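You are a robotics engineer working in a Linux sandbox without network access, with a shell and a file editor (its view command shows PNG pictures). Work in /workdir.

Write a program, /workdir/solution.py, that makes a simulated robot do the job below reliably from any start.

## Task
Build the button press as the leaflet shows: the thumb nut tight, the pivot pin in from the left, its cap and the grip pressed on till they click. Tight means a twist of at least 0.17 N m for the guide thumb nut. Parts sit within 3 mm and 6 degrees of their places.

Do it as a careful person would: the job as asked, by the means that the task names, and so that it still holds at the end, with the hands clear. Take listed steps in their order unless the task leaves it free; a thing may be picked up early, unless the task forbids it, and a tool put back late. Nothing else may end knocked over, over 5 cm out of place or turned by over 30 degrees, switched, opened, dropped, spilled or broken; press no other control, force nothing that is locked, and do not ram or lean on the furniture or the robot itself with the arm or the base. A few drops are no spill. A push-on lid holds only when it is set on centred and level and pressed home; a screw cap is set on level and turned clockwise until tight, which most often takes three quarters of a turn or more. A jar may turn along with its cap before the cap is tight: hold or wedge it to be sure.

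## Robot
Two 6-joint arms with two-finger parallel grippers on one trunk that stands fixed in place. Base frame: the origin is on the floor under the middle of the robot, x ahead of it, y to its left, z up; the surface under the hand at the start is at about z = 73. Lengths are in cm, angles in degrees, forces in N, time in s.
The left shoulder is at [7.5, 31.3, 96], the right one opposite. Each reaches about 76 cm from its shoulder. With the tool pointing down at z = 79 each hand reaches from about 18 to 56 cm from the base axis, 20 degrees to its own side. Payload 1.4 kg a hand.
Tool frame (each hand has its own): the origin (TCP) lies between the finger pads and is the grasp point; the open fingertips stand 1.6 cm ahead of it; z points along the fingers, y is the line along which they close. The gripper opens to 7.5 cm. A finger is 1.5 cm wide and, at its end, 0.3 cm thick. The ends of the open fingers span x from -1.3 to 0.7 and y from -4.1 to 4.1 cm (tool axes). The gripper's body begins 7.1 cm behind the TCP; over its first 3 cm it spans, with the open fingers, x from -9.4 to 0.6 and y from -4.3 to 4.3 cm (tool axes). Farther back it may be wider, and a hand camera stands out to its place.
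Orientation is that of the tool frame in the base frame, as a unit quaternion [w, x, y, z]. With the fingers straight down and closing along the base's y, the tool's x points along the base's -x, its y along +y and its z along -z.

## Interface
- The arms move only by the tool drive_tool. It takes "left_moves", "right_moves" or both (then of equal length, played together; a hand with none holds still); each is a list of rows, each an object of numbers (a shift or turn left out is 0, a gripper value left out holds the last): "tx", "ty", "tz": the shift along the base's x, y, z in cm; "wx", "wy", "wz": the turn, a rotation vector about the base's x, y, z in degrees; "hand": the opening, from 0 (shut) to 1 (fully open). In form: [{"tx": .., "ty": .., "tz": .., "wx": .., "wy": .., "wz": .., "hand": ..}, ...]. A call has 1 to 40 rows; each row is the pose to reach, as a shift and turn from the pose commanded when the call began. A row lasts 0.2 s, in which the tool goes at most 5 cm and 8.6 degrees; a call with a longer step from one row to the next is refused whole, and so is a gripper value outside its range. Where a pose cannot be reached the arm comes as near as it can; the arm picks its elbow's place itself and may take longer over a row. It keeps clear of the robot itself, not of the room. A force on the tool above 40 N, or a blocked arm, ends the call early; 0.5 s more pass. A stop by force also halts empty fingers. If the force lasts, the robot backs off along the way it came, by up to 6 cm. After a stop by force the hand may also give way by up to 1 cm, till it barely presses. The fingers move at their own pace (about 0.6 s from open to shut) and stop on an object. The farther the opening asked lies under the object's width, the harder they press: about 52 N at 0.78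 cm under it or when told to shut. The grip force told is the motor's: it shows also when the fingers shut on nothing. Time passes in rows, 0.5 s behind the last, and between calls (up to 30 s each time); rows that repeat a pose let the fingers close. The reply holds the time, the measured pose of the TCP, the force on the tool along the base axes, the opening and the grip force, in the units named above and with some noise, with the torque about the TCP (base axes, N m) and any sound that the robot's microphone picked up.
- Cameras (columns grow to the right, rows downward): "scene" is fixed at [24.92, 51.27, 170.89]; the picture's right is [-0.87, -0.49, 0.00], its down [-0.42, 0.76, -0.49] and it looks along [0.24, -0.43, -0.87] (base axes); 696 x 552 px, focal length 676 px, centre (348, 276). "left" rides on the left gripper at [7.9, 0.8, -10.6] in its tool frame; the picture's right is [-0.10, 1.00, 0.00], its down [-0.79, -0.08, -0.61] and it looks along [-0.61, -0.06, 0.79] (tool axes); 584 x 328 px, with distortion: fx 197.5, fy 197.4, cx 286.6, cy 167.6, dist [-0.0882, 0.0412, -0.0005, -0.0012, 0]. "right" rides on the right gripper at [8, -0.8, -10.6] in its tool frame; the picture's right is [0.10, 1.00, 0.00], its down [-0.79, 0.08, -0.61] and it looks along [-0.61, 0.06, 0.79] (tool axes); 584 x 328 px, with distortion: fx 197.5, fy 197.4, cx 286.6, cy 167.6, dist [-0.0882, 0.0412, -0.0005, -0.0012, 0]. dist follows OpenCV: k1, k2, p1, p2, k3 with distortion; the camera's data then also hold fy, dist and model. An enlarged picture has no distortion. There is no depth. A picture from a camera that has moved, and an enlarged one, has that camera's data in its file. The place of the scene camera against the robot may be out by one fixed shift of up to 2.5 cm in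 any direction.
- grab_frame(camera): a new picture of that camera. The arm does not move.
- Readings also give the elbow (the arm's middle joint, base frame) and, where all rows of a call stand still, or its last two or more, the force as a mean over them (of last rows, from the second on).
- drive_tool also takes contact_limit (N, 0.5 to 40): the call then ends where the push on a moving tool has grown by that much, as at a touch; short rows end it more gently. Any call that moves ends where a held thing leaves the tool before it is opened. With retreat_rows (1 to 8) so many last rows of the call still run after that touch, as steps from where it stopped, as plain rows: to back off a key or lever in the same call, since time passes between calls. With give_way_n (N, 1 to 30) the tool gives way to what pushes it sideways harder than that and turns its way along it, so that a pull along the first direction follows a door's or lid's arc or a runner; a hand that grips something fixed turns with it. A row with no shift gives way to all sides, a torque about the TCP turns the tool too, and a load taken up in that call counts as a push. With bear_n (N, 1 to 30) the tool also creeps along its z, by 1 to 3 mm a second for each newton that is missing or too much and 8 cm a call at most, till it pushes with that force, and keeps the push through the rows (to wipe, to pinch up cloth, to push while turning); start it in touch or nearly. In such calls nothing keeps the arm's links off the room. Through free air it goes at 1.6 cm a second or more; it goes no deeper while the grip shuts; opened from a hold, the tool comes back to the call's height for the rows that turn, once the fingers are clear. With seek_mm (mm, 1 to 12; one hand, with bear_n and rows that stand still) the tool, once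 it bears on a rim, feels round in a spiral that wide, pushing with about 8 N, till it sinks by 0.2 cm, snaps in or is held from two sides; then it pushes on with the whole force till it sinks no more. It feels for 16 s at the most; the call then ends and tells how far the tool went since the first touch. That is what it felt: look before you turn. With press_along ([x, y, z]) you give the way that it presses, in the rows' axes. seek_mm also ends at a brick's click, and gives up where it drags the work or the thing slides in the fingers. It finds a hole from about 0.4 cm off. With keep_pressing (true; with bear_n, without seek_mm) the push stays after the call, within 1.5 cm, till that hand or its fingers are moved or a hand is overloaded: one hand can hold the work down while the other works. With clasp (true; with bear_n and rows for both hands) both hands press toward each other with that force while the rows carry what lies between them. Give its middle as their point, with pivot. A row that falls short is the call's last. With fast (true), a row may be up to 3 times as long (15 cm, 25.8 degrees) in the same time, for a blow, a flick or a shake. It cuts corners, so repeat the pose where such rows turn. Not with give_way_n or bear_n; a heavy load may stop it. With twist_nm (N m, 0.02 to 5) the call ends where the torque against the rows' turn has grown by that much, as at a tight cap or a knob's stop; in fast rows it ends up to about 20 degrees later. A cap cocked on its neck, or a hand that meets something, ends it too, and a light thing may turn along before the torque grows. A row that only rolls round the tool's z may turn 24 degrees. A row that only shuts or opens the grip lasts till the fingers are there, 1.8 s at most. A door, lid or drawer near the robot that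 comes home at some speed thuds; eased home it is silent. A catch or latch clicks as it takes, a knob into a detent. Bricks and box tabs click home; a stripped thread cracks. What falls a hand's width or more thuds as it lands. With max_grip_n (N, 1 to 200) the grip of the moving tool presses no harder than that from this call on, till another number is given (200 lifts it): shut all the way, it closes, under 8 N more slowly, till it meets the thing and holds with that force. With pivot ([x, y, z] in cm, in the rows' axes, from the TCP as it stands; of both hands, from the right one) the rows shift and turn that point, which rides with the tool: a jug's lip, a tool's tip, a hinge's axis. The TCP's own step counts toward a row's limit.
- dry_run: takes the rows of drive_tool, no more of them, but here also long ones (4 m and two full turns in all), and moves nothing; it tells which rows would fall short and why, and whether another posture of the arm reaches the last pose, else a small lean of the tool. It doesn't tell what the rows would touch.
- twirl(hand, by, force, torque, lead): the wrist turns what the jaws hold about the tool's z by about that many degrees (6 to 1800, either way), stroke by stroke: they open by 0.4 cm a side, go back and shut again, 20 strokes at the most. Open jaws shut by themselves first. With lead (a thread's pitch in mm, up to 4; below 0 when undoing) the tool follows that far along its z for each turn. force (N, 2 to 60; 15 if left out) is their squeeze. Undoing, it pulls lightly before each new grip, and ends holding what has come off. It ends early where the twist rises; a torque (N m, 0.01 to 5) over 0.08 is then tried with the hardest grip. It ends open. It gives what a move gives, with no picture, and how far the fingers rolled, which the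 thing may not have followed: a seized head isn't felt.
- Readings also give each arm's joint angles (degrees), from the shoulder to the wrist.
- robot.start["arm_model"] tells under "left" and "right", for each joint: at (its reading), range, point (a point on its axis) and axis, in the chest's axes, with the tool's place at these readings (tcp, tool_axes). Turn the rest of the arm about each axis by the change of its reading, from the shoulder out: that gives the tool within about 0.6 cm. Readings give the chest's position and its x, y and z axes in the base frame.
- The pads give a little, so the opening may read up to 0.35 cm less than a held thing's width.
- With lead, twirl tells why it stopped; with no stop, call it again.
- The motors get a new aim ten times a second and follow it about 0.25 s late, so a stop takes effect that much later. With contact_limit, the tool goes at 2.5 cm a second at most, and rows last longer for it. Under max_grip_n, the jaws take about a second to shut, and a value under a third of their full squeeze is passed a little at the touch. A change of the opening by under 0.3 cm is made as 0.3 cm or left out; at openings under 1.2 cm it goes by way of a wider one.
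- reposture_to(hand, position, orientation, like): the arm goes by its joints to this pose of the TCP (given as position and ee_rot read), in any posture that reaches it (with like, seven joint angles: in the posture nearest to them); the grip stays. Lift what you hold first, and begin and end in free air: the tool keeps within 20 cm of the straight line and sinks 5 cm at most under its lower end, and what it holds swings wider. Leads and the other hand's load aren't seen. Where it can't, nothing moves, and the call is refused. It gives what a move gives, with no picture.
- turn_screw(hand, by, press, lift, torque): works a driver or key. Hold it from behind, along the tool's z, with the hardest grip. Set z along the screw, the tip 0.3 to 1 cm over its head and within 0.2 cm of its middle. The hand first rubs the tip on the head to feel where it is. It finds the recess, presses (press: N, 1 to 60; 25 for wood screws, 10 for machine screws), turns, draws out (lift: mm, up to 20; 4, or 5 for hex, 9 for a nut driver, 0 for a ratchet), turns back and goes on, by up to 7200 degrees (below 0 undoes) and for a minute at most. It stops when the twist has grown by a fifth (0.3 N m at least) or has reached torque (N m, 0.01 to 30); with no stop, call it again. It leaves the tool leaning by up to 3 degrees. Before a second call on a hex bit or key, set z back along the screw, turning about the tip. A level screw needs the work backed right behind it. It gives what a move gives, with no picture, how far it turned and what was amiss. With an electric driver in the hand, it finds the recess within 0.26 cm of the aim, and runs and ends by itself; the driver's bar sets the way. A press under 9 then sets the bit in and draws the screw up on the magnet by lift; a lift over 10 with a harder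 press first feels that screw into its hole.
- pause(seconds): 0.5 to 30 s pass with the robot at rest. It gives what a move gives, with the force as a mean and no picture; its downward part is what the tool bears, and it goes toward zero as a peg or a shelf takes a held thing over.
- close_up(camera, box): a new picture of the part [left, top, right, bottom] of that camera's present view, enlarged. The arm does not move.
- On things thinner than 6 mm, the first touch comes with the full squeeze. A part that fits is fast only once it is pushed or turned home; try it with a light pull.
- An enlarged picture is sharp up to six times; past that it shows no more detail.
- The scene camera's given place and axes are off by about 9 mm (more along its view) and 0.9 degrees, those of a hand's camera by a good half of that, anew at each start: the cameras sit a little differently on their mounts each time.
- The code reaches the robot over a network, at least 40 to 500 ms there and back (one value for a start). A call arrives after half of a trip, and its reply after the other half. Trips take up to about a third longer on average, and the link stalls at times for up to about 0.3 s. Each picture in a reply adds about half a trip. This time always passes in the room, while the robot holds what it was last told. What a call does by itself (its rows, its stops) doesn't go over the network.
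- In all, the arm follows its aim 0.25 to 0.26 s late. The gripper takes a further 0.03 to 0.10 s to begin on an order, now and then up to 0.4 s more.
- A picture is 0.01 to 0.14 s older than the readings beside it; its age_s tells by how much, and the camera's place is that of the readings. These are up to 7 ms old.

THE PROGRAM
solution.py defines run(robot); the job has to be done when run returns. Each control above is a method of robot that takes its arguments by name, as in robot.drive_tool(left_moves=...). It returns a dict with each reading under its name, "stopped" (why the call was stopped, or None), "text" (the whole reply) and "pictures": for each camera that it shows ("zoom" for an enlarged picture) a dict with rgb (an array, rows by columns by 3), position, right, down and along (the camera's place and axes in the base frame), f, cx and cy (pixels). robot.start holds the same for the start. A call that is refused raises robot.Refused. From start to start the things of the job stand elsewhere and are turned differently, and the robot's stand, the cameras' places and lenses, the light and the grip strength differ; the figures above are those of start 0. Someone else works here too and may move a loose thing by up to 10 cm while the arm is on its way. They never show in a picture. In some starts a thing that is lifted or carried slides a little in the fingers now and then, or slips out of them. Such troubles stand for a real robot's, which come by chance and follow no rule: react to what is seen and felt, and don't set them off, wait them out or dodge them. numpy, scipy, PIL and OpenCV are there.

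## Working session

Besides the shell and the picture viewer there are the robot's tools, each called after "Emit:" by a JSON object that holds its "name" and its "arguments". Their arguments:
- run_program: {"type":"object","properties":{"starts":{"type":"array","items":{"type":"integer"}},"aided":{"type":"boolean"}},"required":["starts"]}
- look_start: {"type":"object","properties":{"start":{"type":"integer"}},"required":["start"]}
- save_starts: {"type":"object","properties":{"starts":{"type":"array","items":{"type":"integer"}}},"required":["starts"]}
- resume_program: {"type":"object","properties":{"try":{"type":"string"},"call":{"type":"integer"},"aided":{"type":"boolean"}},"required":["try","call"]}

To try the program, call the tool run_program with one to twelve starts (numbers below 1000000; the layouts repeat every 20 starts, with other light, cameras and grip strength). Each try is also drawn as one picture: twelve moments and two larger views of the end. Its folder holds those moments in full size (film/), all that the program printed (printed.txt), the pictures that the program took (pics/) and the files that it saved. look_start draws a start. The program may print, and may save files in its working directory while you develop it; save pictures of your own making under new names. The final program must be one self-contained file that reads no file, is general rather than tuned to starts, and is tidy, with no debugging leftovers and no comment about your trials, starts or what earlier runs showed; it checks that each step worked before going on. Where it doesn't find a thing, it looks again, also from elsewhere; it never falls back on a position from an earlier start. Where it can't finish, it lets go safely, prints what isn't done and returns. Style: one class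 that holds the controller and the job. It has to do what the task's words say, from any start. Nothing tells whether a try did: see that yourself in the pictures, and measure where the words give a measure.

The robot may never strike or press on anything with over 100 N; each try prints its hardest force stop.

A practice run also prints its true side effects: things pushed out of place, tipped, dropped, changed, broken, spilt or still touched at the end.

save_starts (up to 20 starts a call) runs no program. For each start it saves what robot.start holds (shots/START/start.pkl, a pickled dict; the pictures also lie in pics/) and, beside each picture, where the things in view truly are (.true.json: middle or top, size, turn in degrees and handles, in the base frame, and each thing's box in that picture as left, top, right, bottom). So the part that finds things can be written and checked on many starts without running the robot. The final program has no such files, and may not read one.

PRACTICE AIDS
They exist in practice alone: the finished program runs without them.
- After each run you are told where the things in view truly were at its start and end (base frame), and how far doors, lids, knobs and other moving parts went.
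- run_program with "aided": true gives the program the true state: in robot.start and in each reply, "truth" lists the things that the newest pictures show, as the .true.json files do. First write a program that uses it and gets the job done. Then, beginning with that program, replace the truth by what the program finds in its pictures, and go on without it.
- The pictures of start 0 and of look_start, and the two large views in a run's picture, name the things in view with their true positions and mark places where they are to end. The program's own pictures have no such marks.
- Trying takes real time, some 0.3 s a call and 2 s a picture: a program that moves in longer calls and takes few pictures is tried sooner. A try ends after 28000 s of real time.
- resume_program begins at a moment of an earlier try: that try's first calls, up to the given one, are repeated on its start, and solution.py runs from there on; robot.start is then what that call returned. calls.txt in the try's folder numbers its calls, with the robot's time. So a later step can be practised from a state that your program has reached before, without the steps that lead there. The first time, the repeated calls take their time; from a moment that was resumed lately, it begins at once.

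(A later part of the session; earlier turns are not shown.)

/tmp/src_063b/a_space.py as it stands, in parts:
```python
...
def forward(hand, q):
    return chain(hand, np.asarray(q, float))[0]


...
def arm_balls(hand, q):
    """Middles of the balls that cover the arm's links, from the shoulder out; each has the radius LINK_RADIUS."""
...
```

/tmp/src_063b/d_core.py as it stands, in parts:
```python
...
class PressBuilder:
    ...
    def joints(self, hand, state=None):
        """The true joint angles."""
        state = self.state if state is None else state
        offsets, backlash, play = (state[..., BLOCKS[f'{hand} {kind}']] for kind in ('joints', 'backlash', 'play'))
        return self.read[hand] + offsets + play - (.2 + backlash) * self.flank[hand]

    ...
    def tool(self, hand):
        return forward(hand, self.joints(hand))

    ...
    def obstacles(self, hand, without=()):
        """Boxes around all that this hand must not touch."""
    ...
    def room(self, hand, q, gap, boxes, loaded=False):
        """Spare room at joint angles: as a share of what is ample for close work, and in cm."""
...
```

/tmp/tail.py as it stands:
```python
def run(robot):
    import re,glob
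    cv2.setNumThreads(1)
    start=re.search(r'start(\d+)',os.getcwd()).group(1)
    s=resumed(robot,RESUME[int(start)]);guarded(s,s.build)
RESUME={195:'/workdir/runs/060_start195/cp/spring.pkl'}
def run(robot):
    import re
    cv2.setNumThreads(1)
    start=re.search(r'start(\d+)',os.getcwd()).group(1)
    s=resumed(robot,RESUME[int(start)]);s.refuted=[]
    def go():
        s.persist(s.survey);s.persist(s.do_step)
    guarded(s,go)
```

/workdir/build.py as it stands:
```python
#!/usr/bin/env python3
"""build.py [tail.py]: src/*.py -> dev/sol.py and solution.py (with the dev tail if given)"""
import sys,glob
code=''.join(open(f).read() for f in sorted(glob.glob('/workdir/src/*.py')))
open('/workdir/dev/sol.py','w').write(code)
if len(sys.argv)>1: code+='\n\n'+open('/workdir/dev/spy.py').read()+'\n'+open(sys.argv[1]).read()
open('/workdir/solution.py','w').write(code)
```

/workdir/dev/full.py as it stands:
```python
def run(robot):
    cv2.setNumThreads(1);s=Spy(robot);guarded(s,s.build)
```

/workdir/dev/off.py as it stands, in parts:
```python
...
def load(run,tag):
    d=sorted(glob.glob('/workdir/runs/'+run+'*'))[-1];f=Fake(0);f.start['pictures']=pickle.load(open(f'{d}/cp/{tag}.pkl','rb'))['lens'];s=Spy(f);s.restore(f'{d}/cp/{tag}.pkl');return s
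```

```bash
cd /workdir; cat src/f_parts.py | head -330
```

```text
    # ------------------------------------------------------------ planning grasps

    def costs(self, hand, name, T, grasps, seating, slack=0., skew=0):
        """For each grasp: the cost of taking the part at T or of leaving it there; infinite where it can't be done."""
        part, width = PARTS[name], width_of(name, grasps.reshape(-1, 4, 4)[0])
        if seating:
            rises = [T @ shift(0, 0, RELEASE.get(name, 0.)), T @ shift(0, 0, part.depth + .5)]
        else:
            rises = shift(np.outer([0, LIFT.get(name, 1.5)], Z)) @ askew(name, T, skew)
        tools = np.array([rises[0] @ grasps, rises[1] @ grasps, rises[0] @ grasps @ shift(0, 0, -2 if seating else -4)])
        q, spare = self.reach(hand, tools)
        spare = spare.min(0) + 3 * slack
        cost = 2 * np.clip(1 - spare / 16, 0, 1) ** 2 + np.abs(q[0, ..., 4]) / 300
        cost = np.where(spare > (3 if seating else 5), cost, np.inf)
        if not seating and not slack:
            roll = np.abs(tools[0, ..., 2, 1])
            cost += np.where(roll < .17, 20 * np.maximum(roll - .09, 0), np.inf)
        boxes, wide = self.obstacles(hand, [name, 'arm']), width + 1 if seating else opening(width, skew)
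        for stage, gap in enumerate((wide, width, wide)):
            left = np.isfinite(cost)
            if left.any():
                share = self.room(hand, q[stage][left], gap, boxes)[0]
                cost[left] += np.where(share > -slack, 1.5 * (1 - np.minimum(share, 1)) ** 2, np.inf)
        left = np.isfinite(cost)
        mark = apply(rises[1], .3 * Z) if seating else apply(T, middle_of(name))
        eyes = (tools[1 if seating else 2][left] @ self.mount(hand))[:, :3, 3]
        crossing = SIDE[hand] * (T[1, 3] - apply(tools[0][left], -WRIST_TO_TOOL)[:, 1])
        cost[left] += hidden(eyes, mark, moved(self.frame(), FRAME_SHAPE)['solids']) + seating * np.clip(crossing / 20, 0, 1)
        return cost + self.dislike(hand, tools[0])

    def dislike(self, hand, tools):
        """How much tool poses are like those in which this hand has failed at the present step."""
        return sum(np.clip(3 * (tools[..., :3, :3] * T[:3, :3]).sum((-1, -2)) - 7.5, 0, 1)
                   * (np.linalg.norm(tools[..., :3, 3] - T[:3, 3], axis=-1) < 8) for T in self.failed[hand])

    def options(self, hand, name, T, grasps, seating=False, skew=0):
        """The least cost of each kind of these grasps at T, and the grasp that has it."""
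        cost = self.costs(hand, name, T, grasps, seating, skew=skew)
        best = np.arange(len(grasps)), cost.argmin(1)
        return cost[best], grasps[best]

    @staticmethod
    def liking(name):
        """What each kind of grasp costs by itself; the grip must not hide the rod from the hand's own camera."""
        tilts = np.repeat(TILTS, len(GRASPS[name]) // len(TILTS))
        if name == 'grip':
            return np.clip((48 - np.abs(tilts - 37)) / 5, 0, 6)
        return np.abs(tilts - TILT.get(name, 25)) / 60

    def seating_costs(self, hand, name):
        return self.options(hand, name, self.frame() @ PARTS[name].seat, GRASPS[name], True)[0] + self.liking(name)

    def spots(self, name, rests, keep_off=()):
        """Free places on the table where a part may be set down in these ways, as its poses, and the room around them."""
        grid = np.array([(x, y, self.level()) for x in range(33, 62, 3) for y in range(-58, 41, 3)], float)
        boxes = self.obstacles('left', [name, 'arm'])[1:] + list(keep_off)
        rests = [pose(turn(2, heading(self.frame()[:3, 0]) + a)) @ rest for rest in rests
                 for a in ([0] if is_round(name, rest) else REST_TURNS.get(name, range(0, 360, 45)))]
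        places = np.array([shift(grid) @ rest for rest in rests]).reshape(-1, 4, 4)
        points = apply(places, corners_of(PARTS[name].boxes))
        free = np.minimum(distance(points, boxes).min(1), 1 + points[..., 0].min(1) - TABLE_FRONT)
        return places[free > 3.5], free[free > 3.5]

    def plan(self, name, detour=DETOUR, keep_off=None):
        """The first leg of the best way to a part's seat; with keep_off, only to a handy place outside those boxes."""
        hands = SEATED_BY.get(name, SIDE)
        seats = {hand: self.seating_costs(hand, name) if keep_off is None else self.liking(name) for hand in hands}
        if not np.isfinite(list(seats.values())).any():
            raise Trouble(f'no hand gets to the place of the {name}')
        takes = [(hand, GRASPS[name], 0, *self.options(hand, name, self.loose[name], GRASPS[name])) for hand in SIDE]
        legs = [Leg((cost + seats[hand]).min(), hand, grasps[(cost + seats[hand]).argmin()], 0, None)
                for hand, _, _, cost, grasps in takes if hand in hands and keep_off is None]
        best = min(legs, key=lambda leg: leg.cost, default=NO_LEG)
        ways = SAFE_RESTS[name][:1 if PARTS[name].spins else None]
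        for rests in (ways[:1], ways):
            best = self.best_leg(name, best, detour, takes, seats, self.spots(name, rests, keep_off or ()), 10)
            if np.isfinite(best.cost):
                return best
        axes = GRASPS[name][:, 0, :3, 2]
        seats = {hand: np.minimum(seat, 3 + (seat + angle(axes[:, None], axes) / 25).min(1)) for hand, seat in seats.items()}
        best = self.best_leg(name, best, 0, self.makeshifts(name), seats, self.spots(name, ways, keep_off or ()), None)
        if np.isfinite(best.cost):
            return best
        self.shove(name)
        raise Trouble(f'there was no way to take the {name}')

    def makeshifts(self, name):
        """The best ways to take a loose part when it may also be held crosswise, or turn between the fingers."""
        takes = []
        for hand, table, skew in product(SIDE, [GRASPS[name], *makeshift_tables(name)], range(-45, 46, 15)):
            width = width_of(name, table[0, 0])
            if abs(skew) < 55 - 7 * width:
                cost, grasps = self.options(hand, name, self.loose[name], table, skew=skew)
                takes.append((hand, table, skew, cost + abs(skew) * (1 + width) / 40, grasps))
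        return sorted((take for take in takes if np.isfinite(take[3]).any()), key=lambda take: take[3].min())[:4]

    def best_leg(self, name, best, detour, takes, seats, spots, count):
        """The best leg so far, or a better one to one of the spots, from which the part can be taken on to its seat.

        A take is a hand, a table of grasps, a skew and its options; count is how many kinds of grasp are weighed."""
        takes = [take for take in takes if np.isfinite(take[3]).any()]
        ends = [(hand, GRASPS[name], seat) for hand, seat in seats.items() if np.isfinite(seat).any()]
        starts = [(hand, table, cost) for hand, table, _, cost, _ in takes]
        if not starts or not ends:
            return best
        least = detour + sum(min(cost.min() for *_, cost in choices) for choices in (starts, ends))
        if best.cost < least + .7:
            return best
        places, free = (values[::1 + len(values) // 1500 // 2 * 2] for values in spots)
        ranks = sum(np.min([self.reach_hints(places, *choice, count) for choice in choices], 0) for choices in (starts, ends))
        ranks += nearest(places[:, :3, 3], [self.loose[name][:3, 3]]) / 60 - free / 9 + self.random.random(len(free))
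        for tried, place in enumerate(places[np.argsort(ranks)][:40]):
            if best.cost < least + .7 + .1 * tried:
                break
            onward = min(self.best_grasp(name, place, *end, count)[0] for end in ends)
            for hand, table, skew, take, grasps in takes if np.isfinite(onward) else ():
                cost, kind, grasp = self.best_grasp(name, place, hand, table, take, count)
                if detour + cost + onward < best.cost:
                    best = Leg(detour + cost + onward, hand, grasps[kind], skew, place @ grasp @ inverse(grasps[kind]))
        return best

    def best_grasp(self, name, place, hand, table, other_end, count):
        """The best grasp at a place on the table, given what each kind of grasp costs at the leg's other end."""
        kinds = np.argsort(other_end)[:np.isfinite(other_end).sum()][:count]
        cost, grasps = self.options(hand, name, place, table[kinds])
        best = (cost + other_end[kinds]).argmin()
        return cost[best] + other_end[kinds[best]], kinds[best], grasps[best]

    def reach_hints(self, places, hand, table, other_end, count):
        """A quick guess, by reach alone, of the cost of the best grasp at each place."""
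        hints = np.full(len(places), 99.)
        for kind in np.argsort(other_end)[:np.isfinite(other_end).sum()][:count]:
            grasps = table[kind, ::2]
            closing, pointing = (places[:, 2, :3] @ grasps[:, :3, axis].T for axis in (1, 2))
            i, j = np.nonzero((np.abs(closing) < .2) & (pointing < -.62))
            spare = self.reach(hand, places[i] @ grasps[j])[1]
            np.minimum.at(hints, i, other_end[kind] + np.clip(2 - spare / 10, 0, 9) ** 2)
        return hints

    # ------------------------------------------------------------ taking a part

    def see_loose(self, name, T, view, reach, rises=(0,)):
        """A loose part's pose as a view shows it within reach of T, or None."""
        middle, upright, view = middle_of(name), is_round(name, T), self.covered(view, name)
        swings, trust = (0,) if upright or reach < 1 else (0, -8, 8), level_trust(T, 1, .01 if upright else 8)
        guesses = [shift(0, 0, rise) @ swung(T, middle, a) for a in swings for rise in rises]
        match = search(PARTS[name].shape, guesses, view, reach, trust, middle, True, tries=3 + len(guesses))
        return match.pose if match.score > .7 or self.worth(name, match, view) > .33 else None

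    def see_held(self, hand, camera=None):
        """Corrects the estimates from a view of the held part; tells whether it is seen, or None if it is out of sight."""
        name, camera = self.held[hand][0], camera or hand
        part, T = PARTS[name], self.load(hand)
        ends = apply(T, [(0, 0, 0), np.array(part.hold) + Z])
        view = self.covered(self.look(camera, ends.mean(0), 1.8 + np.linalg.norm(ends[1] - ends[0]) / 2), name)
        shown = len(outline(part.shape, T, view))
        if shown < 35:
            return None
        pinch, closing, best = apply(T, np.array(part.hold) + .7 * Z), self.tool(hand)[:3, 1], None
        for turns, cm, degrees, enough in (([0], .2, 2.5, .3), ([0, -7, 7, -15, 15, -25, 25], .5, 4, .4)):
            trust = np.linalg.inv(self.slip(hand, cm, degrees) + np.diag([.1, .1, .1, .3, .3, .3]) ** 2)
            guesses = pose(rotation(np.outer(turns, closing)), pinch) @ shift(-pinch) @ T
            match = search(part.shape, guesses, view, 2.5 * cm, trust, part.hold, tries=3 + len(turns))
            doubt = .08 + .005 * np.linalg.norm(between(T, match.pose)[3:])
            if match.count > .6 * shown and match.score > max(enough, best.score + doubt if best else 0):
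                best = match
            if match.score > .42:
                break
        for _ in range(2 if best else 0):
            if self.learn_part(view, best, lambda state: self.load(hand, state), name):
                return True
            if best.score < .42 or camera != hand and shown < .55 * len(outline(part.shape, T, dict(view, cover=NOTHING))):
                break
            self.unsettle_load(hand, .5, 10)
        return False

    def clear_of(self, hand, q):
        """Parks the other arm if it is near that posture of this one."""
        if self.room(hand, q, FULL_GAP, self.arm_boxes(OTHER[hand]))[1] < 6:
            self.park(OTHER[hand])

    def take(self, hand, name, grasp, skew=0):
        """Takes a loose part; returns False if it is not where it was thought to be."""
        place, width = self.loose[name], width_of(name, grasp)
        gap = opening(width, skew)
        q = self.reach(hand, askew(name, place, skew) @ grasp @ shift(0, 0, -4))[0]
        self.clear_of(hand, q)
        self.travel(hand, q, gap)
        for back, reach, rises in ((1.8, 2., (0, -.5, .5)), (0, .6, (0,))):
            view = self.look(hand, apply(place, middle_of(name)), 1.5 + back / 2 + size_of(name) / 2)
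            seen = self.see_loose(name, place, view, reach, rises)
            if seen is None and back and self.shows(view, name):
                self.doubt(name)
                return False
            place = place if seen is None else seen
            self.loose[name] = levelled(self.loose[name], place)
            T = askew(name, place, skew) @ grasp
            if self.reach(hand, T)[1] < -3:
                return False
            self.slide(hand, T @ shift(0, 0, -back), 1.)
            self.settle(hand, T @ shift(0, 0, -back), (0, 0, 1), within=.25 if back else .12)
        self.set_gap(hand, 0, max_grip_n=SQUEEZE.get(name, 200))
        if not -.45 < self.gap[hand] - width < .25 + abs(skew) / 15:
            self.set_gap(hand, gap)
            self.slide(hand, self.tool(hand) @ shift(0, 0, -3), .8)
            self.forget(name)
            return False
        del self.loose[name]
        self.note_load(hand, name, askew(name, place, skew * (self.gap[hand] < width + .25)))
        self.slide(hand, shift(0, 0, LIFT.get(name, 1.5) + .5) @ self.tool(hand), .6, free=False)
        self.check_load(hand)
        self.see_held(hand)
        return True

    def fitting(self, hand, T, seating):
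        """The pose T, turned about the part's axis so that it suits the present grasp; None if no turn does."""
        name = self.held[hand][0]
        spins = pose(turn(2, np.arange(-180, 180, 5.) if PARTS[name].spins is None else [0]))
        cost = self.costs(hand, name, T, spins @ inverse(self.in_hand(hand)), seating, .7)
        return T @ spins[cost.argmin()] if np.isfinite(cost.min()) else None

    def carry(self, hand, T):
        """Takes the held part to a pose in free air."""
        q = self.reach(hand, T @ inverse(self.in_hand(hand)))[0]
        self.clear_of(hand, q)
        self.travel(hand, q)
        self.check_load(hand)
        self.unsettle_load(hand, .06, .7)

    def let_go(self, hand):
        """Takes the load off the arm and opens the fingers; returns where the part is left."""
        self.check_load(hand)
        T = self.load(hand)
        del self.held[hand]
        self.follow(hand, self.joints(hand)[None], free=False)
        self.set_gap(hand, self.gap[hand] + 1.35)
        return T

    def set_down(self, hand, place=None, keep_off=()):
        """Sets the held part down at a place on the table, or else at the nearest free one."""
        name = self.held[hand][0]
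        places = self.spots(name, SAFE_RESTS[name], keep_off)[0]
        near = self.place_of(name) if place is None else place
        safest = np.abs(places[:, 2, 2] - SAFE_RESTS[name][0][2, 2]) < .1
        places = places[np.argsort(np.linalg.norm(places[:, :3, 3] - near[:3, 3], axis=1) - 25 * safest)][:300]
        fits = (self.fitting(hand, T, False) for T in ([] if place is None else [place]) + list(places))
        place = next((T for T in fits if T is not None), None)
        if place is None:
            return self.lay_down(hand)
        self.put_on_table(hand, place)

    def put_on_table(self, hand, place):
        name = self.held[hand][0]
        self.carry(hand, shift(0, 0, 1.5) @ place)
        self.see_held(hand)
        tools = shift(np.outer([1.1, .7, .4, .1, -.1, -.3, -.3, -.3], Z)) @ place @ inverse(self.in_hand(hand))
        self.push(hand, tools, (0, 0, 0), np.outer([0, 0, 0, .5, 1, 1.5, 2, 2], -Z))
        self.loose[name] = levelled(place, self.let_go(hand))
        self.faint.discard(name)
        self.slide(hand, self.tool(hand) @ shift(0, 0, -3), .8)

    def leaning_places(self, hand, name, grasp):
        """Where a hand can lean a part on the table so that it settles as nearly as may be the way it was laid out.

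        Returns the degrees that will still be missing, and the place."""
        leans = np.array(list(product(range(-60, 61, 15), range(-40, 51, 10))))
        turns = turn(0, leans[:, 0]) @ tool_axes(0, leans[:, 1]) @ grasp[:3, :3].T
        ups = settled(name, turns[:, 2])
        missing = angle(np.abs(ups) if name == 'lever' else ups, SAFE_RESTS[name][0][2, :3])
        width = width_of(name, grasp)
        points = np.r_[corners_of(PARTS[name].boxes), apply(grasp, hand_balls(hand, width)[:8, :3])]
        for i in np.argsort(missing + angle(turns[:, 2], ups) / 2 + np.linalg.norm(leans, axis=1) / 4)[:25]:
            rest = pose(turns[i], -(points @ turns[i, 2]).min() * Z)
            places, free = self.spots(name, pose(turn(2, [0, 180])) @ rest)
            q, spare = self.reach(hand, places @ grasp)
            away = nearest(places[:, :3, 3], [HANDY * [1, SIDE[hand], 1]])
            worth = np.minimum(spare, 15) + 2 * free - away / 2 - 99 * (spare < 4)
            for j in np.argsort(-worth)[:min(20, (spare > 4).sum())]:
                if self.room(hand, q[j], width, self.obstacles(hand, [name, 'arm']))[0] > -1:
                    return missing[i], places[j]
        return np.inf, None

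    def lay_down(self, hand):
        """Lets the held part settle on a free place from an attitude in which it will not stay."""
        name = self.held[hand][0]
        place = self.leaning_places(hand, name, inverse(self.in_hand(hand)))[1]
        if place is None:
            raise Trouble(f'there is no place to set the {name} down')
        self.put_on_table(hand, place)
        self.forget(name)

    def overturned(self, name):
        return PARTS[name].spins and self.loose[name][2, 2] < .9

    def tumble(self, name):
        """Takes a flat part that lies the wrong way up, and leans it over so far that it settles a better way."""
        legs = []
        for hand, _, skew, cost, grasps in self.makeshifts(name):
            kinds = np.flatnonzero(cost < cost.min() + 2)
            for kind in {cost.argmin(), *(kinds[(self.loose[name] @ grasps[kinds])[:, 2, 0].argsort()[[0, -1]]])}:
                missing, place = self.leaning_places(hand, name, grasps[kind])
                legs.append(Leg(cost[kind] + missing / 20, hand, grasps[kind], skew, place))
        best = min(legs, key=lambda leg: leg.cost, default=NO_LEG)
        if not np.isfinite(best.cost):
            self.shove(name)
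            raise Trouble(f'there was no way to turn the {name} over')
        if self.take(best.hand, name, best.grasp, best.skew):
            self.lay_down(best.hand)

    def shoving(self, hand, name, way):
        """The worth of pushing a loose part that way, the hand, and its poses: over the start, at it and at the end."""
        part, T, boxes = PARTS[name], self.loose[name], self.obstacles(hand, [name, 'arm'])
        path = apply(T, part.hold + .7 * Z) + np.arange(0, 13, 1.5)[:, None] * way
        free = np.minimum(distance(path, boxes[1:]), path[:, 0] - TABLE_FRONT)
        tips = np.r_[path[:1] + 3 * Z, path] - way * (part.width / 2 + 1.2)
        if T[2, 2] < -.9 and part.height > 5:  # it stands on its head, and is tipped over
            tips[:, 2] += part.height - 2
        turns = tool_axes(*np.meshgrid(np.arange(0, 360, 30), [0, 20, 40], [-20, 0, 20])).reshape(-1, 3, 3)
        tools = pose(turns, tips[:, None]) @ shift(-FINGERTIP)
        q, spare = self.reach(hand, tools)
        share = np.minimum(self.room(hand, q, 0, boxes)[0], (spare - 5) / 4)
        share[1] = np.minimum(share[1], self.room(hand, q[1], 0, boxes_at(T, part.boxes))[0])
        share[1:][free < min(free[0], part.width / 2) / 3] = -1
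        share = np.minimum.accumulate(np.minimum(share, 1))[1:]
        ease = np.minimum(free, 6) / 2 - np.abs(np.linalg.norm((path - arm_base(hand))[:, :2], axis=1) - 36) / 3
        worth = np.where((share > -.5) & (ease > ease[0] - .3)[:, None], ease[:, None] + 1.5 * share, -np.inf)[2:]
        length, best = np.unravel_index(worth.argmax(), worth.shape)
        return worth.max(), hand, tools[[0, 1, 3 + length], best]

    def shove(self, name):
```

```bash
cd /workdir; sed -n 330,600p src/f_parts.py; sed -n 150,170p runs/063_start216/log.txt | cut -c1-220
```

```text
    def shove(self, name):
        """Pushes a part that can't be taken where it lies toward free room, with the fingers shut."""
        plans = (self.shoving(hand, name, way) for hand in SIDE for way in turn(2, np.arange(0, 360, 15))[..., 0])
        worth, hand, tools = max(plans, key=lambda plan: plan[0])
        T, q, seen = self.loose[name], self.reach(hand, tools[0])[0], None
        if np.isfinite(worth):
            self.clear_of(hand, q)
            self.travel(hand, q, 0)
            view = self.look(hand, apply(T, middle_of(name)), 2.5 + size_of(name) / 2)
            seen = self.see_loose(name, T, view, 1.5) if self.shows(view, name) else T
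        if seen is None:
            return self.doubt(name)
        for tool in shift(apply(seen, PARTS[name].hold) - apply(T, PARTS[name].hold)) @ tools:
            if not self.slide(hand, tool, .5, free=False, contact_limit=15):
                break
        self.slide(hand, shift(0, 0, 3) @ self.tool(hand), .8)
        self.forget(name)

    def fetch(self, name):
        """Gets a part into a hand that can seat it; returns the hand and the seat, turned to suit the grasp."""
        if name in self.seated:
            return self.retake(name)
        detour = DETOUR
        for _ in range(8):
            if name not in self.loose:
                self.survey()
            if self.overturned(name):
                self.tumble(name)
                continue
            _, hand, grasp, skew, place = self.plan(name, detour)
            if not self.take(hand, name, grasp, skew):
                self.failed[hand].append(self.tool(hand))
                self.survey()
                continue
            seat = self.fitting(hand, self.frame() @ PARTS[name].seat, True) if place is None else None
            if seat is not None:
                return hand, inverse(self.frame()) @ seat
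            self.set_down(hand, place)
            detour *= 2
        raise Trouble(f'the {name} could not be taken')

    def retake(self, name):
        """Draws a part that is amiss at its seat out again; returns the hand and the seat."""
        part, plans = PARTS[name], []
        for hand in SEATED_BY.get(name, SIDE):
            cost, grasps = self.options(hand, name, self.place_of(name), GRASPS[name], True)
            cost += self.liking(name)
            plans.append((cost.min(), hand, self.seated[name] @ grasps[cost.argmin()]))
        cost, hand, grasp = min(plans, key=lambda plan: plan[0])
        if not np.isfinite(cost):
            raise Trouble(f'there is no way to take the {name} again')
        self.go_over(hand, grasp, part.width + 1.4, 2.5)
        self.close_on(hand, grasp, part.width, SQUEEZE.get(name, 200))
        self.note_load(hand, name, self.frame() @ self.seated.pop(name))
        if not self.withdraw(hand):
            raise Trouble(f'the {name} does not come out')
        return hand, part.seat

    # ------------------------------------------------------------ bringing a part to its seat

    def over_seat(self, hand, seat, height):
        """The tool pose that has the held part that high over a seat (given in the frame's axes)."""
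        return self.work() @ seat @ shift(0, 0, height) @ inverse(self.in_hand(hand))

    def off_seat(self, hand, seat):
        """The held part's shift and turn from a seat, in the seat's axes."""
        return between(self.work() @ seat, self.load(hand))

    def sight(self, hand, seat, height):
        """Looks at the frame, the held part and the part in focus with each hand's camera that has them in view.

        Tells whether all that should be seen was seen."""
        self.check_load(hand)
        point = apply(self.work() @ seat, (0, 0, height))
        radius = 7 + 5 * (self.held[hand][0] == 'lever') + max(distance(point, boxes_at(self.frame(), FRAME_BOXES)) - 2, 0)
        frames, parts, bases = [], [], []
        for camera in (hand, OTHER[hand]):
            ray = apply(inverse(self.camera(camera)), point)
            if camera == hand or np.abs(ray[:2]).max() < .8 * ray[2] < 30:
                frames.append(self.look_at_frame(camera, point, radius))
                if frames[-1] or camera == hand:
                    parts.append(self.see_held(hand, camera))
                if frames[-1] and self.focus:
                    bases.append(self.see_focus(camera, point, 4.5))
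        if not any(frames):
            raise Lost('the frame is not where it was')
        return all(any(seen) or False not in seen for seen in (parts, bases))

    def approach(self, hand, seat, height):
        """Carries the held part over its seat and has the other hand watch."""
        self.carry(hand, self.work() @ seat @ shift(0, 0, height + 1))
        self.watch_seat(hand, seat, height)

    def watch_seat(self, hand, seat, height, anew=False):
        rises = [.2, .6, 1.1, .8 + PARTS[self.held[hand][0]].hold[2] / 2] + [-1] * bool(self.focus)
        marks = apply(self.work() @ seat, np.outer(np.add(height, rises), Z))
        self.watch(hand, self.reach(hand, self.over_seat(hand, seat, 0))[0], marks[1], marks, anew)

    def align(self, hand, seat, height, within):
        """Brings the held part over a seat by sight."""
        name, misses = self.held[hand][0], 0
        for look in range(5):
            before = self.off_seat(hand, seat)
            if not self.sight(hand, seat, height):
                misses += 1
                if misses > 2 or self.gripping(OTHER[hand]):
                    raise Trouble(f'the {name} or its place is not seen')
                self.watch_seat(hand, seat, height, True)
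                continue
            off, T = self.off_seat(hand, seat), self.over_seat(hand, seat, height)
            q, spare = self.reach(hand, T)
            if spare < -1 or self.room(hand, q, self.gap[hand], boxes_at(self.frame(), FRAME_BOXES))[1] < -.8:
                raise Trouble(f'the {hand} hand cannot reach the place of the {name}')
            far = np.linalg.norm(off[:3] - height * Z) > .5 or np.linalg.norm(off[3:]) > 3
            if far:
                self.slide(hand, T, .5)
            self.settle(hand, T, self.in_hand(hand)[:3, 3], (self.work() @ seat)[:3, 2], within)
            if np.linalg.norm(off[:3] - before[:3]) < .25 and (look or not far):
                return

    def stroke(self, hand, seat, keys):
        """Traces keys from a seat with the held part, which may touch something; returns how far off the seat it ends."""
        self.trace(hand, self.work() @ seat, self.in_hand(hand), keys)
        self.check_load(hand)
        self.unsettle_load(hand, .04, .7)
        self.unsettle_focus(.5)
        return self.off_seat(hand, seat)

    def leanings(self, hand, seat, height):
        """Directions across the seat in which there is room to lean the held part, the surest first."""
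        name = self.held[hand][0]
        ahead = heading(inverse(self.in_hand(hand))[:3, 2])
        ways = turn(2, ahead + np.array([90, -90, 180, 135, -135, 0]))[..., 0]
        leans = np.c_[0 * ways + height * Z, np.cross(Z, ways) * ENTRY[name][1]]
        q, spare = self.reach(hand, nudge(self.work() @ seat, leans) @ inverse(self.in_hand(hand)))
        share = np.minimum(self.room(hand, q, self.gap[hand], self.obstacles(hand))[0], spare / 4)
        return ways[np.argsort(-np.minimum(share, .3), kind='stable')[:max(2, (share > 0).sum())]]

    def lean_in(self, hand, seat, mouth, way):
        """Leaning, the held part dips into its seat's mouth, is pushed against the wall and comes upright."""
        back, lean = ENTRY[self.held[hand][0]]
        keys = [(3, 1, .5, 1, 0, 0), (4, 1, 0, 1, 0, 3), (1, 1, 0, 1, 0, 4), (4, 0, -.1, 1, 1.8, 4),
                (1, 0, -.1, 1, 1.8, 4), (6, 0, -.1, -.2, 1, 4), (2, 0, -.2, 0, 0, 3)]
        self.stroke(hand, seat, [np.r_[rows, (mouth + height) * Z - way * back * behind, np.cross(Z, way) * lean * share,
                                       way * push - press * Z] for rows, behind, height, share, push, press in keys])

    def rub_in(self, hand, seat, mouth, reach):
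        """The held part is rubbed over its seat's mouth in all directions, and drops in as it passes."""
        ways = turn(2, self.random.uniform(0, 360) + 160 * np.arange(9))[:, :2, 0]
        keys = [np.r_[rows, out * way, mouth - .1, 0, 0, 0, .4 * way, -2] for way in ways for rows, out in ((1, 0), (3, reach))]
        middle = 2, 0, 0, mouth - .1, 0, 0, 0, 0, 0, -2
        self.stroke(hand, seat, [middle, *keys[1:], middle])

    def rock(self, hand, seat, newtons=4., twist=0.):
        """Wobbles the held part about its leading end while it is pushed along its seat's axis."""
        height = self.off_seat(hand, seat)[2] - .1
        keys = [np.r_[1, 0, 0, height, 2.5 * np.cos(a), 2.5 * np.sin(a), twist * np.sin(a / 2), 0, 0, -newtons]
                for a in np.arange(12) * np.pi / 3]
        return self.stroke(hand, seat, keys + [np.r_[2, 0, 0, height, 0, 0, 0, 0, 0, -newtons]])

    def enter(self, hand, seat, mouth, tries=9):
        """Feels the held part into its seat's mouth: upright at first, and leaning if that fails."""
        name = self.held[hand][0]
        deep = mouth - ENTERED.get(name, .4)
        for attempt in range(tries):
            self.align(hand, seat, mouth + .3, .06)
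            if attempt % 3 == 2:
                ways = self.leanings(hand, seat, mouth)
                self.lean_in(hand, seat, mouth, ways[attempt // 3 % len(ways)])
            else:
                self.rub_in(hand, seat, mouth, .3 + .12 * (attempt % 3))
            off = self.off_seat(hand, seat)
            for least in (-.2, .1, .2):
                if deep < off[2] < mouth - least and np.hypot(*off[:2]) < .6:
                    off = self.rock(hand, seat, twist=3 * (name == 'guide'))
            if off[2] <= deep and np.hypot(*off[:2]) < .45:
                return
            self.slide(hand, self.over_seat(hand, seat @ shift(off[:3] * [1, 1, 0]), mouth + .7), .4, free=False)
            if attempt % 3 == 2 and not self.gripping(OTHER[hand]):
                self.watch_seat(hand, seat, mouth, True)
        raise Trouble(f'the {name} does not go in')

    def lower(self, hand, seat, height, tries=3, newtons=3., twist=0.):
        """Pushes the held part along its seat's axis to a height, rocking it where it sticks; tells whether it got there."""
        off, stuck = self.off_seat(hand, seat), 0
        while off[2] > height + .15 and stuck < tries:
            before, goal = off[2], max(height, off[2] - .9)
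            off = self.stroke(hand, seat, [np.r_[rows, off[:2] * .5, goal, 0, 0, 0, 0, 0, -newtons] for rows in (3, 1)])
            if off[2] > max(goal + .15, before - .3):
                stuck += 1
                off = self.rock(hand, seat, newtons + stuck, twist) if stuck < tries else off
        return off[2] < height + .3

    def lay(self, hand, seat, within, newtons):
        """Lays the held part on its seat; if it drifts aside as it comes down, it is lifted and aimed against that."""
        aim = np.zeros(2)
        for attempt in range(5):
            if attempt:
                self.slide(hand, self.over_seat(hand, seat, .5), .4, free=False)
            self.align(hand, seat, .3, .06)
            off = self.stroke(hand, seat, [(rows, *aim, -.1, 0, 0, 0, 0, 0, -newtons) for rows in (3, 2)])
            if np.hypot(*off[:2]) < within + .02 * attempt and off[2] < .3:
                return
            aim -= .5 * np.clip(off[:2], -.3, .3)

    # ------------------------------------------------------------ pressing a part home with both hands

    def strength(self, hand, q, way):
        """The force with which a hand can push that way before its aim leads it too far."""
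        lead = give(hand, q, PINCH, 30 * way)
        return 30 * MOST_LEAD / np.abs(lead).max() if self.spare_angle(hand, q + lead) > -1 else 0.

    def grasp_worth(self, hand, grasps, gap, without, way=None, enough=20):
        """For tool poses in the frame's axes: how well the hand gets there and pushes that way; 0 where it can't."""
        q, spare = self.reach(hand, np.array([self.frame() @ grasps @ shift(0, 0, -back) for back in (0, 2.5)]))
        able, worth = np.flatnonzero((spare.min(0) > 3) & (np.abs(q[0, :, 4]) < 72)), np.zeros(len(grasps))
        for i, room in zip(able, self.room(hand, q[:, able], gap, self.obstacles(hand, without))[0].min(0) if len(able) else ()):
            if room > -.1:
                force = enough if way is None else min(self.strength(hand, q[0, i], way), enough)
                worth[i] = force + 6 * min(room, 1) + min(spare[:, i].min(), 12) / 4 + self.random.random()
        return worth * .9 ** self.dislike(hand, self.frame() @ grasps)

    @staticmethod
    def best_of(worths, grasps):
        hand = max(worths, key=lambda hand: worths[hand].max())
        if worths[hand].max() < 12:
            raise Trouble('no hand can take hold of the press')
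        return hand, grasps[worths[hand].argmax()]

    def go_over(self, hand, grasp, gap, back, alone=True):
        """Brings a hand to back cm short of a tool pose in the frame's axes, and looks at the frame from there."""
        q = self.reach(hand, self.frame() @ grasp @ shift(0, 0, -back))[0]
        if alone:
            self.clear_of(hand, q)
        self.travel(hand, q, gap)
        if not self.look_at_frame(hand, apply(self.frame() @ grasp, PINCH), 10, .5):
            self.check_frame()

    def close_on(self, hand, grasp, width, squeeze=200):
        self.slide(hand, self.frame() @ grasp, .7)
        self.settle(hand, self.frame() @ grasp, PINCH, within=.1)
        self.set_gap(hand, 0, max_grip_n=squeeze)
        if abs(self.gap[hand] - width) > .5:
            raise Trouble(f'the {hand} hand did not get hold')

    def brace(self, hand, name, way, enough):
        """Closes a hand on a seated part, in a posture from which it can push that way."""
        part = PARTS[name]
        grasps = part.seat @ GRASPS[name].reshape(-1, 4, 4)
        grasp = self.best_of({hand: self.grasp_worth(hand, grasps, part.width + 1.2, [name], way, enough)}, grasps)[1]
        self.go_over(hand, grasp, part.width + 1.4, 2.5, False)
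        self.close_on(hand, grasp, part.width)

    def press(self, hand, way, helper, counter, share, levels):
        """One hand pushes ever harder, and the other with a share of that the counter way, till it snaps."""
        starts = {arm: self.tool(arm) for arm in SIDE}
        most = self.strength(helper, self.joints(helper), counter)
        for level in levels:
            forces = level * np.array([.2, .45, .7, .9, 1, 1, 1, .75, .5, .25, 0, 0])
            holds = np.clip(share(np.maximum(forces, np.roll(forces, -1) * (forces > 0))), 0, most)
            self.drive({hand: self.pushing(hand, starts[hand], PINCH, np.outer(forces, way)),
                        helper: self.pushing(helper, starts[helper], PINCH, np.outer(holds, counter))})
            if self.snapped() or max(np.linalg.norm((self.tool(arm) - starts[arm])[:3, 3]) for arm in SIDE) > 2.5:
                break

    def snapped(self):
        return 'snap' in self.heard or 'click' in self.heard
   v221 nut loose 0.59 [ 0.06  0.12 -0.09]
   v222 guide loose 0.60 [-0.1  -0.12 -0.04]
   v223 bush loose 0.61 [-0.19  0.17  0.01]
   v224 pin loose 0.59 [-0.33 -0.3   0.  ]
   v225 ram loose 0.66 [-0.21  0.11  0.05]
   v226 lever loose 0.65 [-0.    0.05 -0.02]
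   v227 cap loose 0.63 [-0.13  0.06 -0.08]
[#331 t=475 real=1015 cpu=146] survey 11 pics; sought [] errors {} frame [ 47.85 -13.39 -86.63] ([47.6, -13.2], -86.0, 0)
[#331 t=475 real=1015 cpu=146] STEP guide
[#331 t=475 real=1015 cpu=146] plan guide right 20 w 4.4 skew 0 cost 1.3 None
   ! #333 drive_tool None ["right hand out of reach, approached as far as the arm can: row 3 (row 3: the arm would meet the robot's body; short by 0.5 cm and 0.0 degrees)"]
   ! #336 drive_tool None ["right hand out of reach, approached as far as the arm can: row 14 (row 14: the arm would meet the robot's body; short by 0.7 cm and 0.0 degrees)"]
   ! #339 drive_tool None ["right hand out of reach, approached as far as the arm can: row 14 (row 14: the arm would meet the robot's body; short by 0.6 cm and 0.0 degrees)"]
[#340 t=507 real=1029 cpu=147] CHECKPOINT fail_travel_340 call 340
[#340 t=507 real=1029 cpu=147] TROUBLE guide the right hand was stopped on its way
[#340 t=507 real=1029 cpu=147] recover [Trouble('the right hand was stopped on its way')] None
   v228 scene frame ok 0.55 [ 0.   -0.   -0.    0.    0.   -0.01]
   v230 grip loose 0.77 [ 0.   -0.01 -0.  ]
   v231 spring loose 0.65 [-0.01  0.   -0.05]
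   v232 nut loose 0.60 [-0.   -0.01 -0.08]
   v233 guide loose 0.60 [ 0.03  0.15 -0.09]
```

```bash
cd /workdir; python build.py; cat dev/off.py; cat > dev/t_.py <<'E'
from off import *
s=load('063_start216','fail_travel_340')
print(s.args[0],np.round(s.args[1],1),s.joints('right').round(1),s.tool('right')[:3,3],s.joints('left').round(1))
q=s.args[1]
print(forward('right',q).round(2))
print(arm_balls('right',q).round(1))
print(s.room('right',q,6,s.obstacles('right')),s.room('right',s.joints('right'),6,s.obstacles('right')))
E
cd dev; python t_.py; sed -n 120,253p ../src/a_space.py
```

```text
"""offline builder from saved starts (true layout)"""
import sys,pickle,json,time,glob
__name0=__name__
G={'__name__':'offline'}
exec(open('/workdir/dev/sol.py').read()+'\n'+open('/workdir/dev/spy.py').read(),G)
globals().update({k:v for k,v in G.items() if not k.startswith('__')})
from lay import truth
class Fake:
    Refused=Exception
    def __init__(s,n): s.start=pickle.load(open(f'/workdir/shots/{n}/start.pkl','rb'))
def make(n):
    s=Spy(Fake(n));s.robot.truth={k:dict(v,centre=v.get('centre',v.get('middle'))) for k,v in truth(n).items()}
    s.frame_anchor=s.true_frame();s.true_parts()
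    if 'block' not in s.loose: a,b=s.loose['pin'][:3,3],s.loose['die'][:3,3];s.loose['block']=pose(turn(2,heading(b-a)),[*a[:2],73])
    for h in SIDE: s.read[h]=np.array([50.*SIDE[h],-55,135,45,0,0])
    return s
def at(x,y,yaw): return pose(turn(2,yaw),[x,y,73])@shift(-FRAME_MIDDLE)
def load(run,tag):
    d=sorted(glob.glob('/workdir/runs/'+run+'*'))[-1];f=Fake(0);f.start['pictures']=pickle.load(open(f'{d}/cp/{tag}.pkl','rb'))['lens'];s=Spy(f);s.restore(f'{d}/cp/{tag}.pkl');return s
right [ 55.5  23.7 132.8  26.4 -19.8  81.3] [ 55.8  22.4 132.6  28.1 -19.6  81.7] [ 28.66 -13.88  79.21] [ 55.6 -53.9 133.5  20.4  -0.1  -0.1]
[[  0.69  -0.68   0.25  28.8 ]
 [ -0.64  -0.74  -0.23 -13.98]
 [  0.34  -0.    -0.94  78.57]
 [  0.     0.     0.     1.  ]]
[[  7.1 -28.4  96. ]
 [  8.3 -26.6 100.8]
 [  9.5 -24.8 105.7]
 [ 10.7 -23.1 110.5]
 [ 11.9 -21.3 115.3]
 [ 13.1 -19.6 120.2]
 [ 16.3 -15.1 122.6]
 [ 17.4 -13.4 118.1]
 [ 18.5 -11.8 113.6]
 [ 19.6 -10.2 109.1]
 [ 20.7  -8.6 104.6]
 [ 21.8  -7.  100.1]
 [ 21.6  -7.3  92.7]
 [ 24.9  -2.6  92.4]]
(np.float64(0.2619212219470354), np.float64(0.34442640686035153)) (np.float64(0.14811995473651376), np.float64(0.1826171875))
    return np.array([6, 30 * SIDE[hand], 96.])


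def chain(hand, q):
    """Tool pose, shoulder, elbow, end of the forearm and wrist for joint angles."""
    a = np.radians(q)
    out = np.stack([np.cos(a[..., 0]), np.sin(a[..., 0]), 0 * a[..., 0]], -1)

    def link(pitch):
        return np.sin(pitch)[..., None] * out + np.cos(pitch)[..., None] * Z

    pitch = a[..., 1:4].sum(-1)
    shoulder = arm_base(hand) + 2 * out
    elbow = shoulder + UPPER_ARM * link(a[..., 1])
    cuff = elbow + FOREARM * link(a[..., 1] + a[..., 2] - np.radians(ELBOW_BEND))
    wrist = cuff + WRIST_LINK * link(pitch)
    R = turn(2, q[..., 0]) @ turn(1, np.degrees(pitch) - 180) @ turn(0, q[..., 4]) @ turn(2, q[..., 5]) @ FINGERS_DOWN
    return pose(R, wrist + R @ WRIST_TO_TOOL), shoulder, elbow, cuff, wrist


def forward(hand, q):
    return chain(hand, np.asarray(q, float))[0]


def joints_for(hand, T):
    """Joint angles for tool poses, and the degrees left to the nearest limit (below 0: out of reach)."""
    R = T[..., :3, :3]
    wrist = T[..., :3, 3] - R @ WRIST_TO_TOOL - arm_base(hand)
    swing = heading(wrist)
    M = turn(2, -swing) @ R @ FINGERS_DOWN
    pitch = np.arctan2(M[..., 0, 2], M[..., 2, 2])
    out = np.hypot(wrist[..., 0], wrist[..., 1]) - 2 + WRIST_LINK * np.sin(pitch)
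    up = wrist[..., 2] + WRIST_LINK * np.cos(pitch)
    cos = (out ** 2 + up ** 2 - UPPER_ARM ** 2 - FOREARM ** 2) / (2 * UPPER_ARM * FOREARM)
    bend = np.arccos(np.clip(cos, -1, 1))
    lift = np.degrees(np.arctan2(out, up) - np.arctan2(FOREARM * np.sin(bend), UPPER_ARM + FOREARM * np.cos(bend)))
    elbow = np.degrees(bend) + ELBOW_BEND
    q = np.stack([swing, lift, elbow, np.degrees(pitch) + 180 - lift - elbow,
                  -np.degrees(np.arcsin(np.clip(M[..., 1, 2], -1, 1))),
                  np.degrees(np.arctan2(M[..., 1, 0], M[..., 1, 1]))], -1)
    spare = np.minimum(q - LOWEST, HIGHEST - q).min(-1)
    return q, np.minimum(spare, np.where(cos > 1, -10 - 100 * (cos - 1), (np.degrees(bend) - 18) / 2))


def jacobian(hand, q, point):
    """Motion of a point of the tool (cm, then degrees) for one degree of each joint."""
    T, shoulder, elbow, cuff, wrist = chain(hand, q)
    R = turn(2, q[0])
    axes = np.array([Z, R[:, 1], R[:, 1], R[:, 1], R @ turn(1, q[1:4].sum() - 180)[:, 0], -T[:3, 2]])
    arms = apply(T, point) - np.array([arm_base(hand), shoulder, elbow, cuff, wrist, wrist])
    return np.r_[np.radians(np.cross(axes, arms)).T, axes.T]


def give(hand, q, point, force, torque=(0, 0, 0)):
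    """Degrees by which the joints' aims must lead so that a point of the tool pushes with that force."""
    J = jacobian(hand, q, point)
    return np.degrees((np.degrees(J[:3]).T @ force / 100 + J[3:].T @ torque) / STIFFNESS)


def tool_axes(yaw, tilt, roll=0):
    """Fingers down, tilted forward toward the heading yaw, and rolled about themselves."""
    return turn(2, yaw) @ turn(1, -np.asarray(tilt, float)) @ turn(2, roll) @ FINGERS_DOWN


FINGER = np.array([  # z, lowest x, thickness
    (1.6, -.6, .35), (1.1, -1.05, .42), (.5, -1.6, .52), (-.4, -2.45, .68), (-1.4, -3.4, .85),
    (-2.6, -4.65, 1.45), (-3.9, -6, 2.1), (-5.2, -7.35, 2.7), (-6.5, -8.7, 3.3)])
FINGER_EDGE = .65


def hand_balls(hand, gap):
    """Balls that cover a hand: middle in tool axes, radius, and the spare room that counts as ample."""
    rows = [(x, side * (gap / 2 + y), z, .05 + .06 * (1.6 - z), .1 + .15 * (1.6 - z))
            for z, low, thick in FINGER for x in np.linspace(low, FINGER_EDGE, 2 + int(-low / 1.6))
            for y in (0, thick) for side in (-1, 1)]
    rows += [(x, y, z, .5, 1.2) for x in np.linspace(-9.4, .6, 5) for y in np.linspace(-4.3, 4.3, 5) for z in (-7.1, -10.1)]
    rows += [(-4.4, 0, z, 4, 1.5) for z in (-12, -15, -18)]
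    rows += [(x, .09 * x * SIDE[hand], -12.4, 1, 1) for x in np.linspace(0, 7, 6)]
    return np.array(rows + [(8.7, .8 * SIDE[hand], -11.7, 2.1, 1)])


def arm_balls(hand, q):
    """Middles of the balls that cover the arm's links, from the shoulder out; each has the radius LINK_RADIUS."""
    _, shoulder, elbow, cuff, wrist = chain(hand, q)
    crook = elbow - FOREARM_OFFSET * (turn(2, q[..., 0]) @ turn(1, q[..., 1:3].sum(-1)))[..., 0]
    outward = (turn(2, q[..., 0]) @ turn(1, q[..., 1:4].sum(-1) - 180))[..., 0]
    return np.stack([shoulder + (elbow - shoulder) * f for f in np.linspace(0, 1, 6)]
                    + [crook + (cuff - crook) * f for f in np.linspace(0, 1, 6)] + [wrist, wrist + 5.8 * outward], -2)


LINK_RADIUS = 4.8

# ---------------------------------------------------------------- obstacles

Box = namedtuple('Box', 'pose half round')


def box_of(x, y, z, rounding=0.):
    low, high = np.array([x, y, z], float).T
    return Box(shift((low + high) / 2), (high - low) / 2, rounding)


def post(radius, z, x=0., y=0.):
    return box_of((x - radius, x + radius), (y - radius, y + radius), z, radius)


def bar(a, b, radius):
    return Box(along(b - a, (a + b) / 2), np.array([radius, radius, np.linalg.norm(b - a) / 2 + radius]), radius)


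TRUNK = [box_of((-30, 16), (-44, 44), (50, 90.5)), post(3.5, (90, 170), -5), box_of((-18, 10), (-12, 12), (137, 170))]


def boxes_at(T, boxes):
    return [b._replace(pose=T @ b.pose) for b in boxes]


def distance(points, boxes, far=9.):
    """Signed distance of points to the nearest box, up to far."""
    flat = points.reshape(-1, 3).astype(np.float32)
    best = np.full(len(flat), far, np.float32)
    columns = np.ascontiguousarray(flat.T)
    for b in boxes:
        middle, reach = b.pose[:3, 3], np.abs(b.pose[:3, :3]) @ b.half + far
        near = np.flatnonzero((np.abs(columns - np.float32(middle)[:, None]) < reach[:, None]).all(0))
        if len(near):
            local = np.float32(b.pose[:3, :3].T) @ (columns[:, near] - np.float32(middle)[:, None])
            x, y, z = np.abs(local) - np.float32(b.half - [b.round, b.round, 0])[:, None]
            side = np.hypot(np.maximum(x, 0), np.maximum(y, 0)) + np.minimum(np.maximum(x, y), 0) - np.float32(b.round)
            d = np.hypot(np.maximum(side, 0), np.maximum(z, 0)) + np.minimum(np.maximum(side, z), 0)
            best[near] = np.minimum(best[near], d)
    return best.reshape(points.shape[:-1])
```

```bash
cd /workdir; python build.py; python /tmp/lint.py | head -20; awk 'length>130' solution.py | head; python build.py dev/full.py; cp -r src /tmp/src_064
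```

```text
unused ['__init__']
unused local arm_balls shoulder
unused local arm_balls cuff
unused local arm_balls crook
unused local lathe inset
unused local lathe slope
unused local make_view total
unused local frame_shape far
unused local finger_shape tip
unused local finger_shape knee
unused local finger_shape root
unused local finger_shape side
unused local finger_edges lines
unused local corners_of signs
unused local core_of steps
unused local see_frame eye
unused local load_balls radius
unused local advance gain
unused local paced marks
unused local trace marks
```

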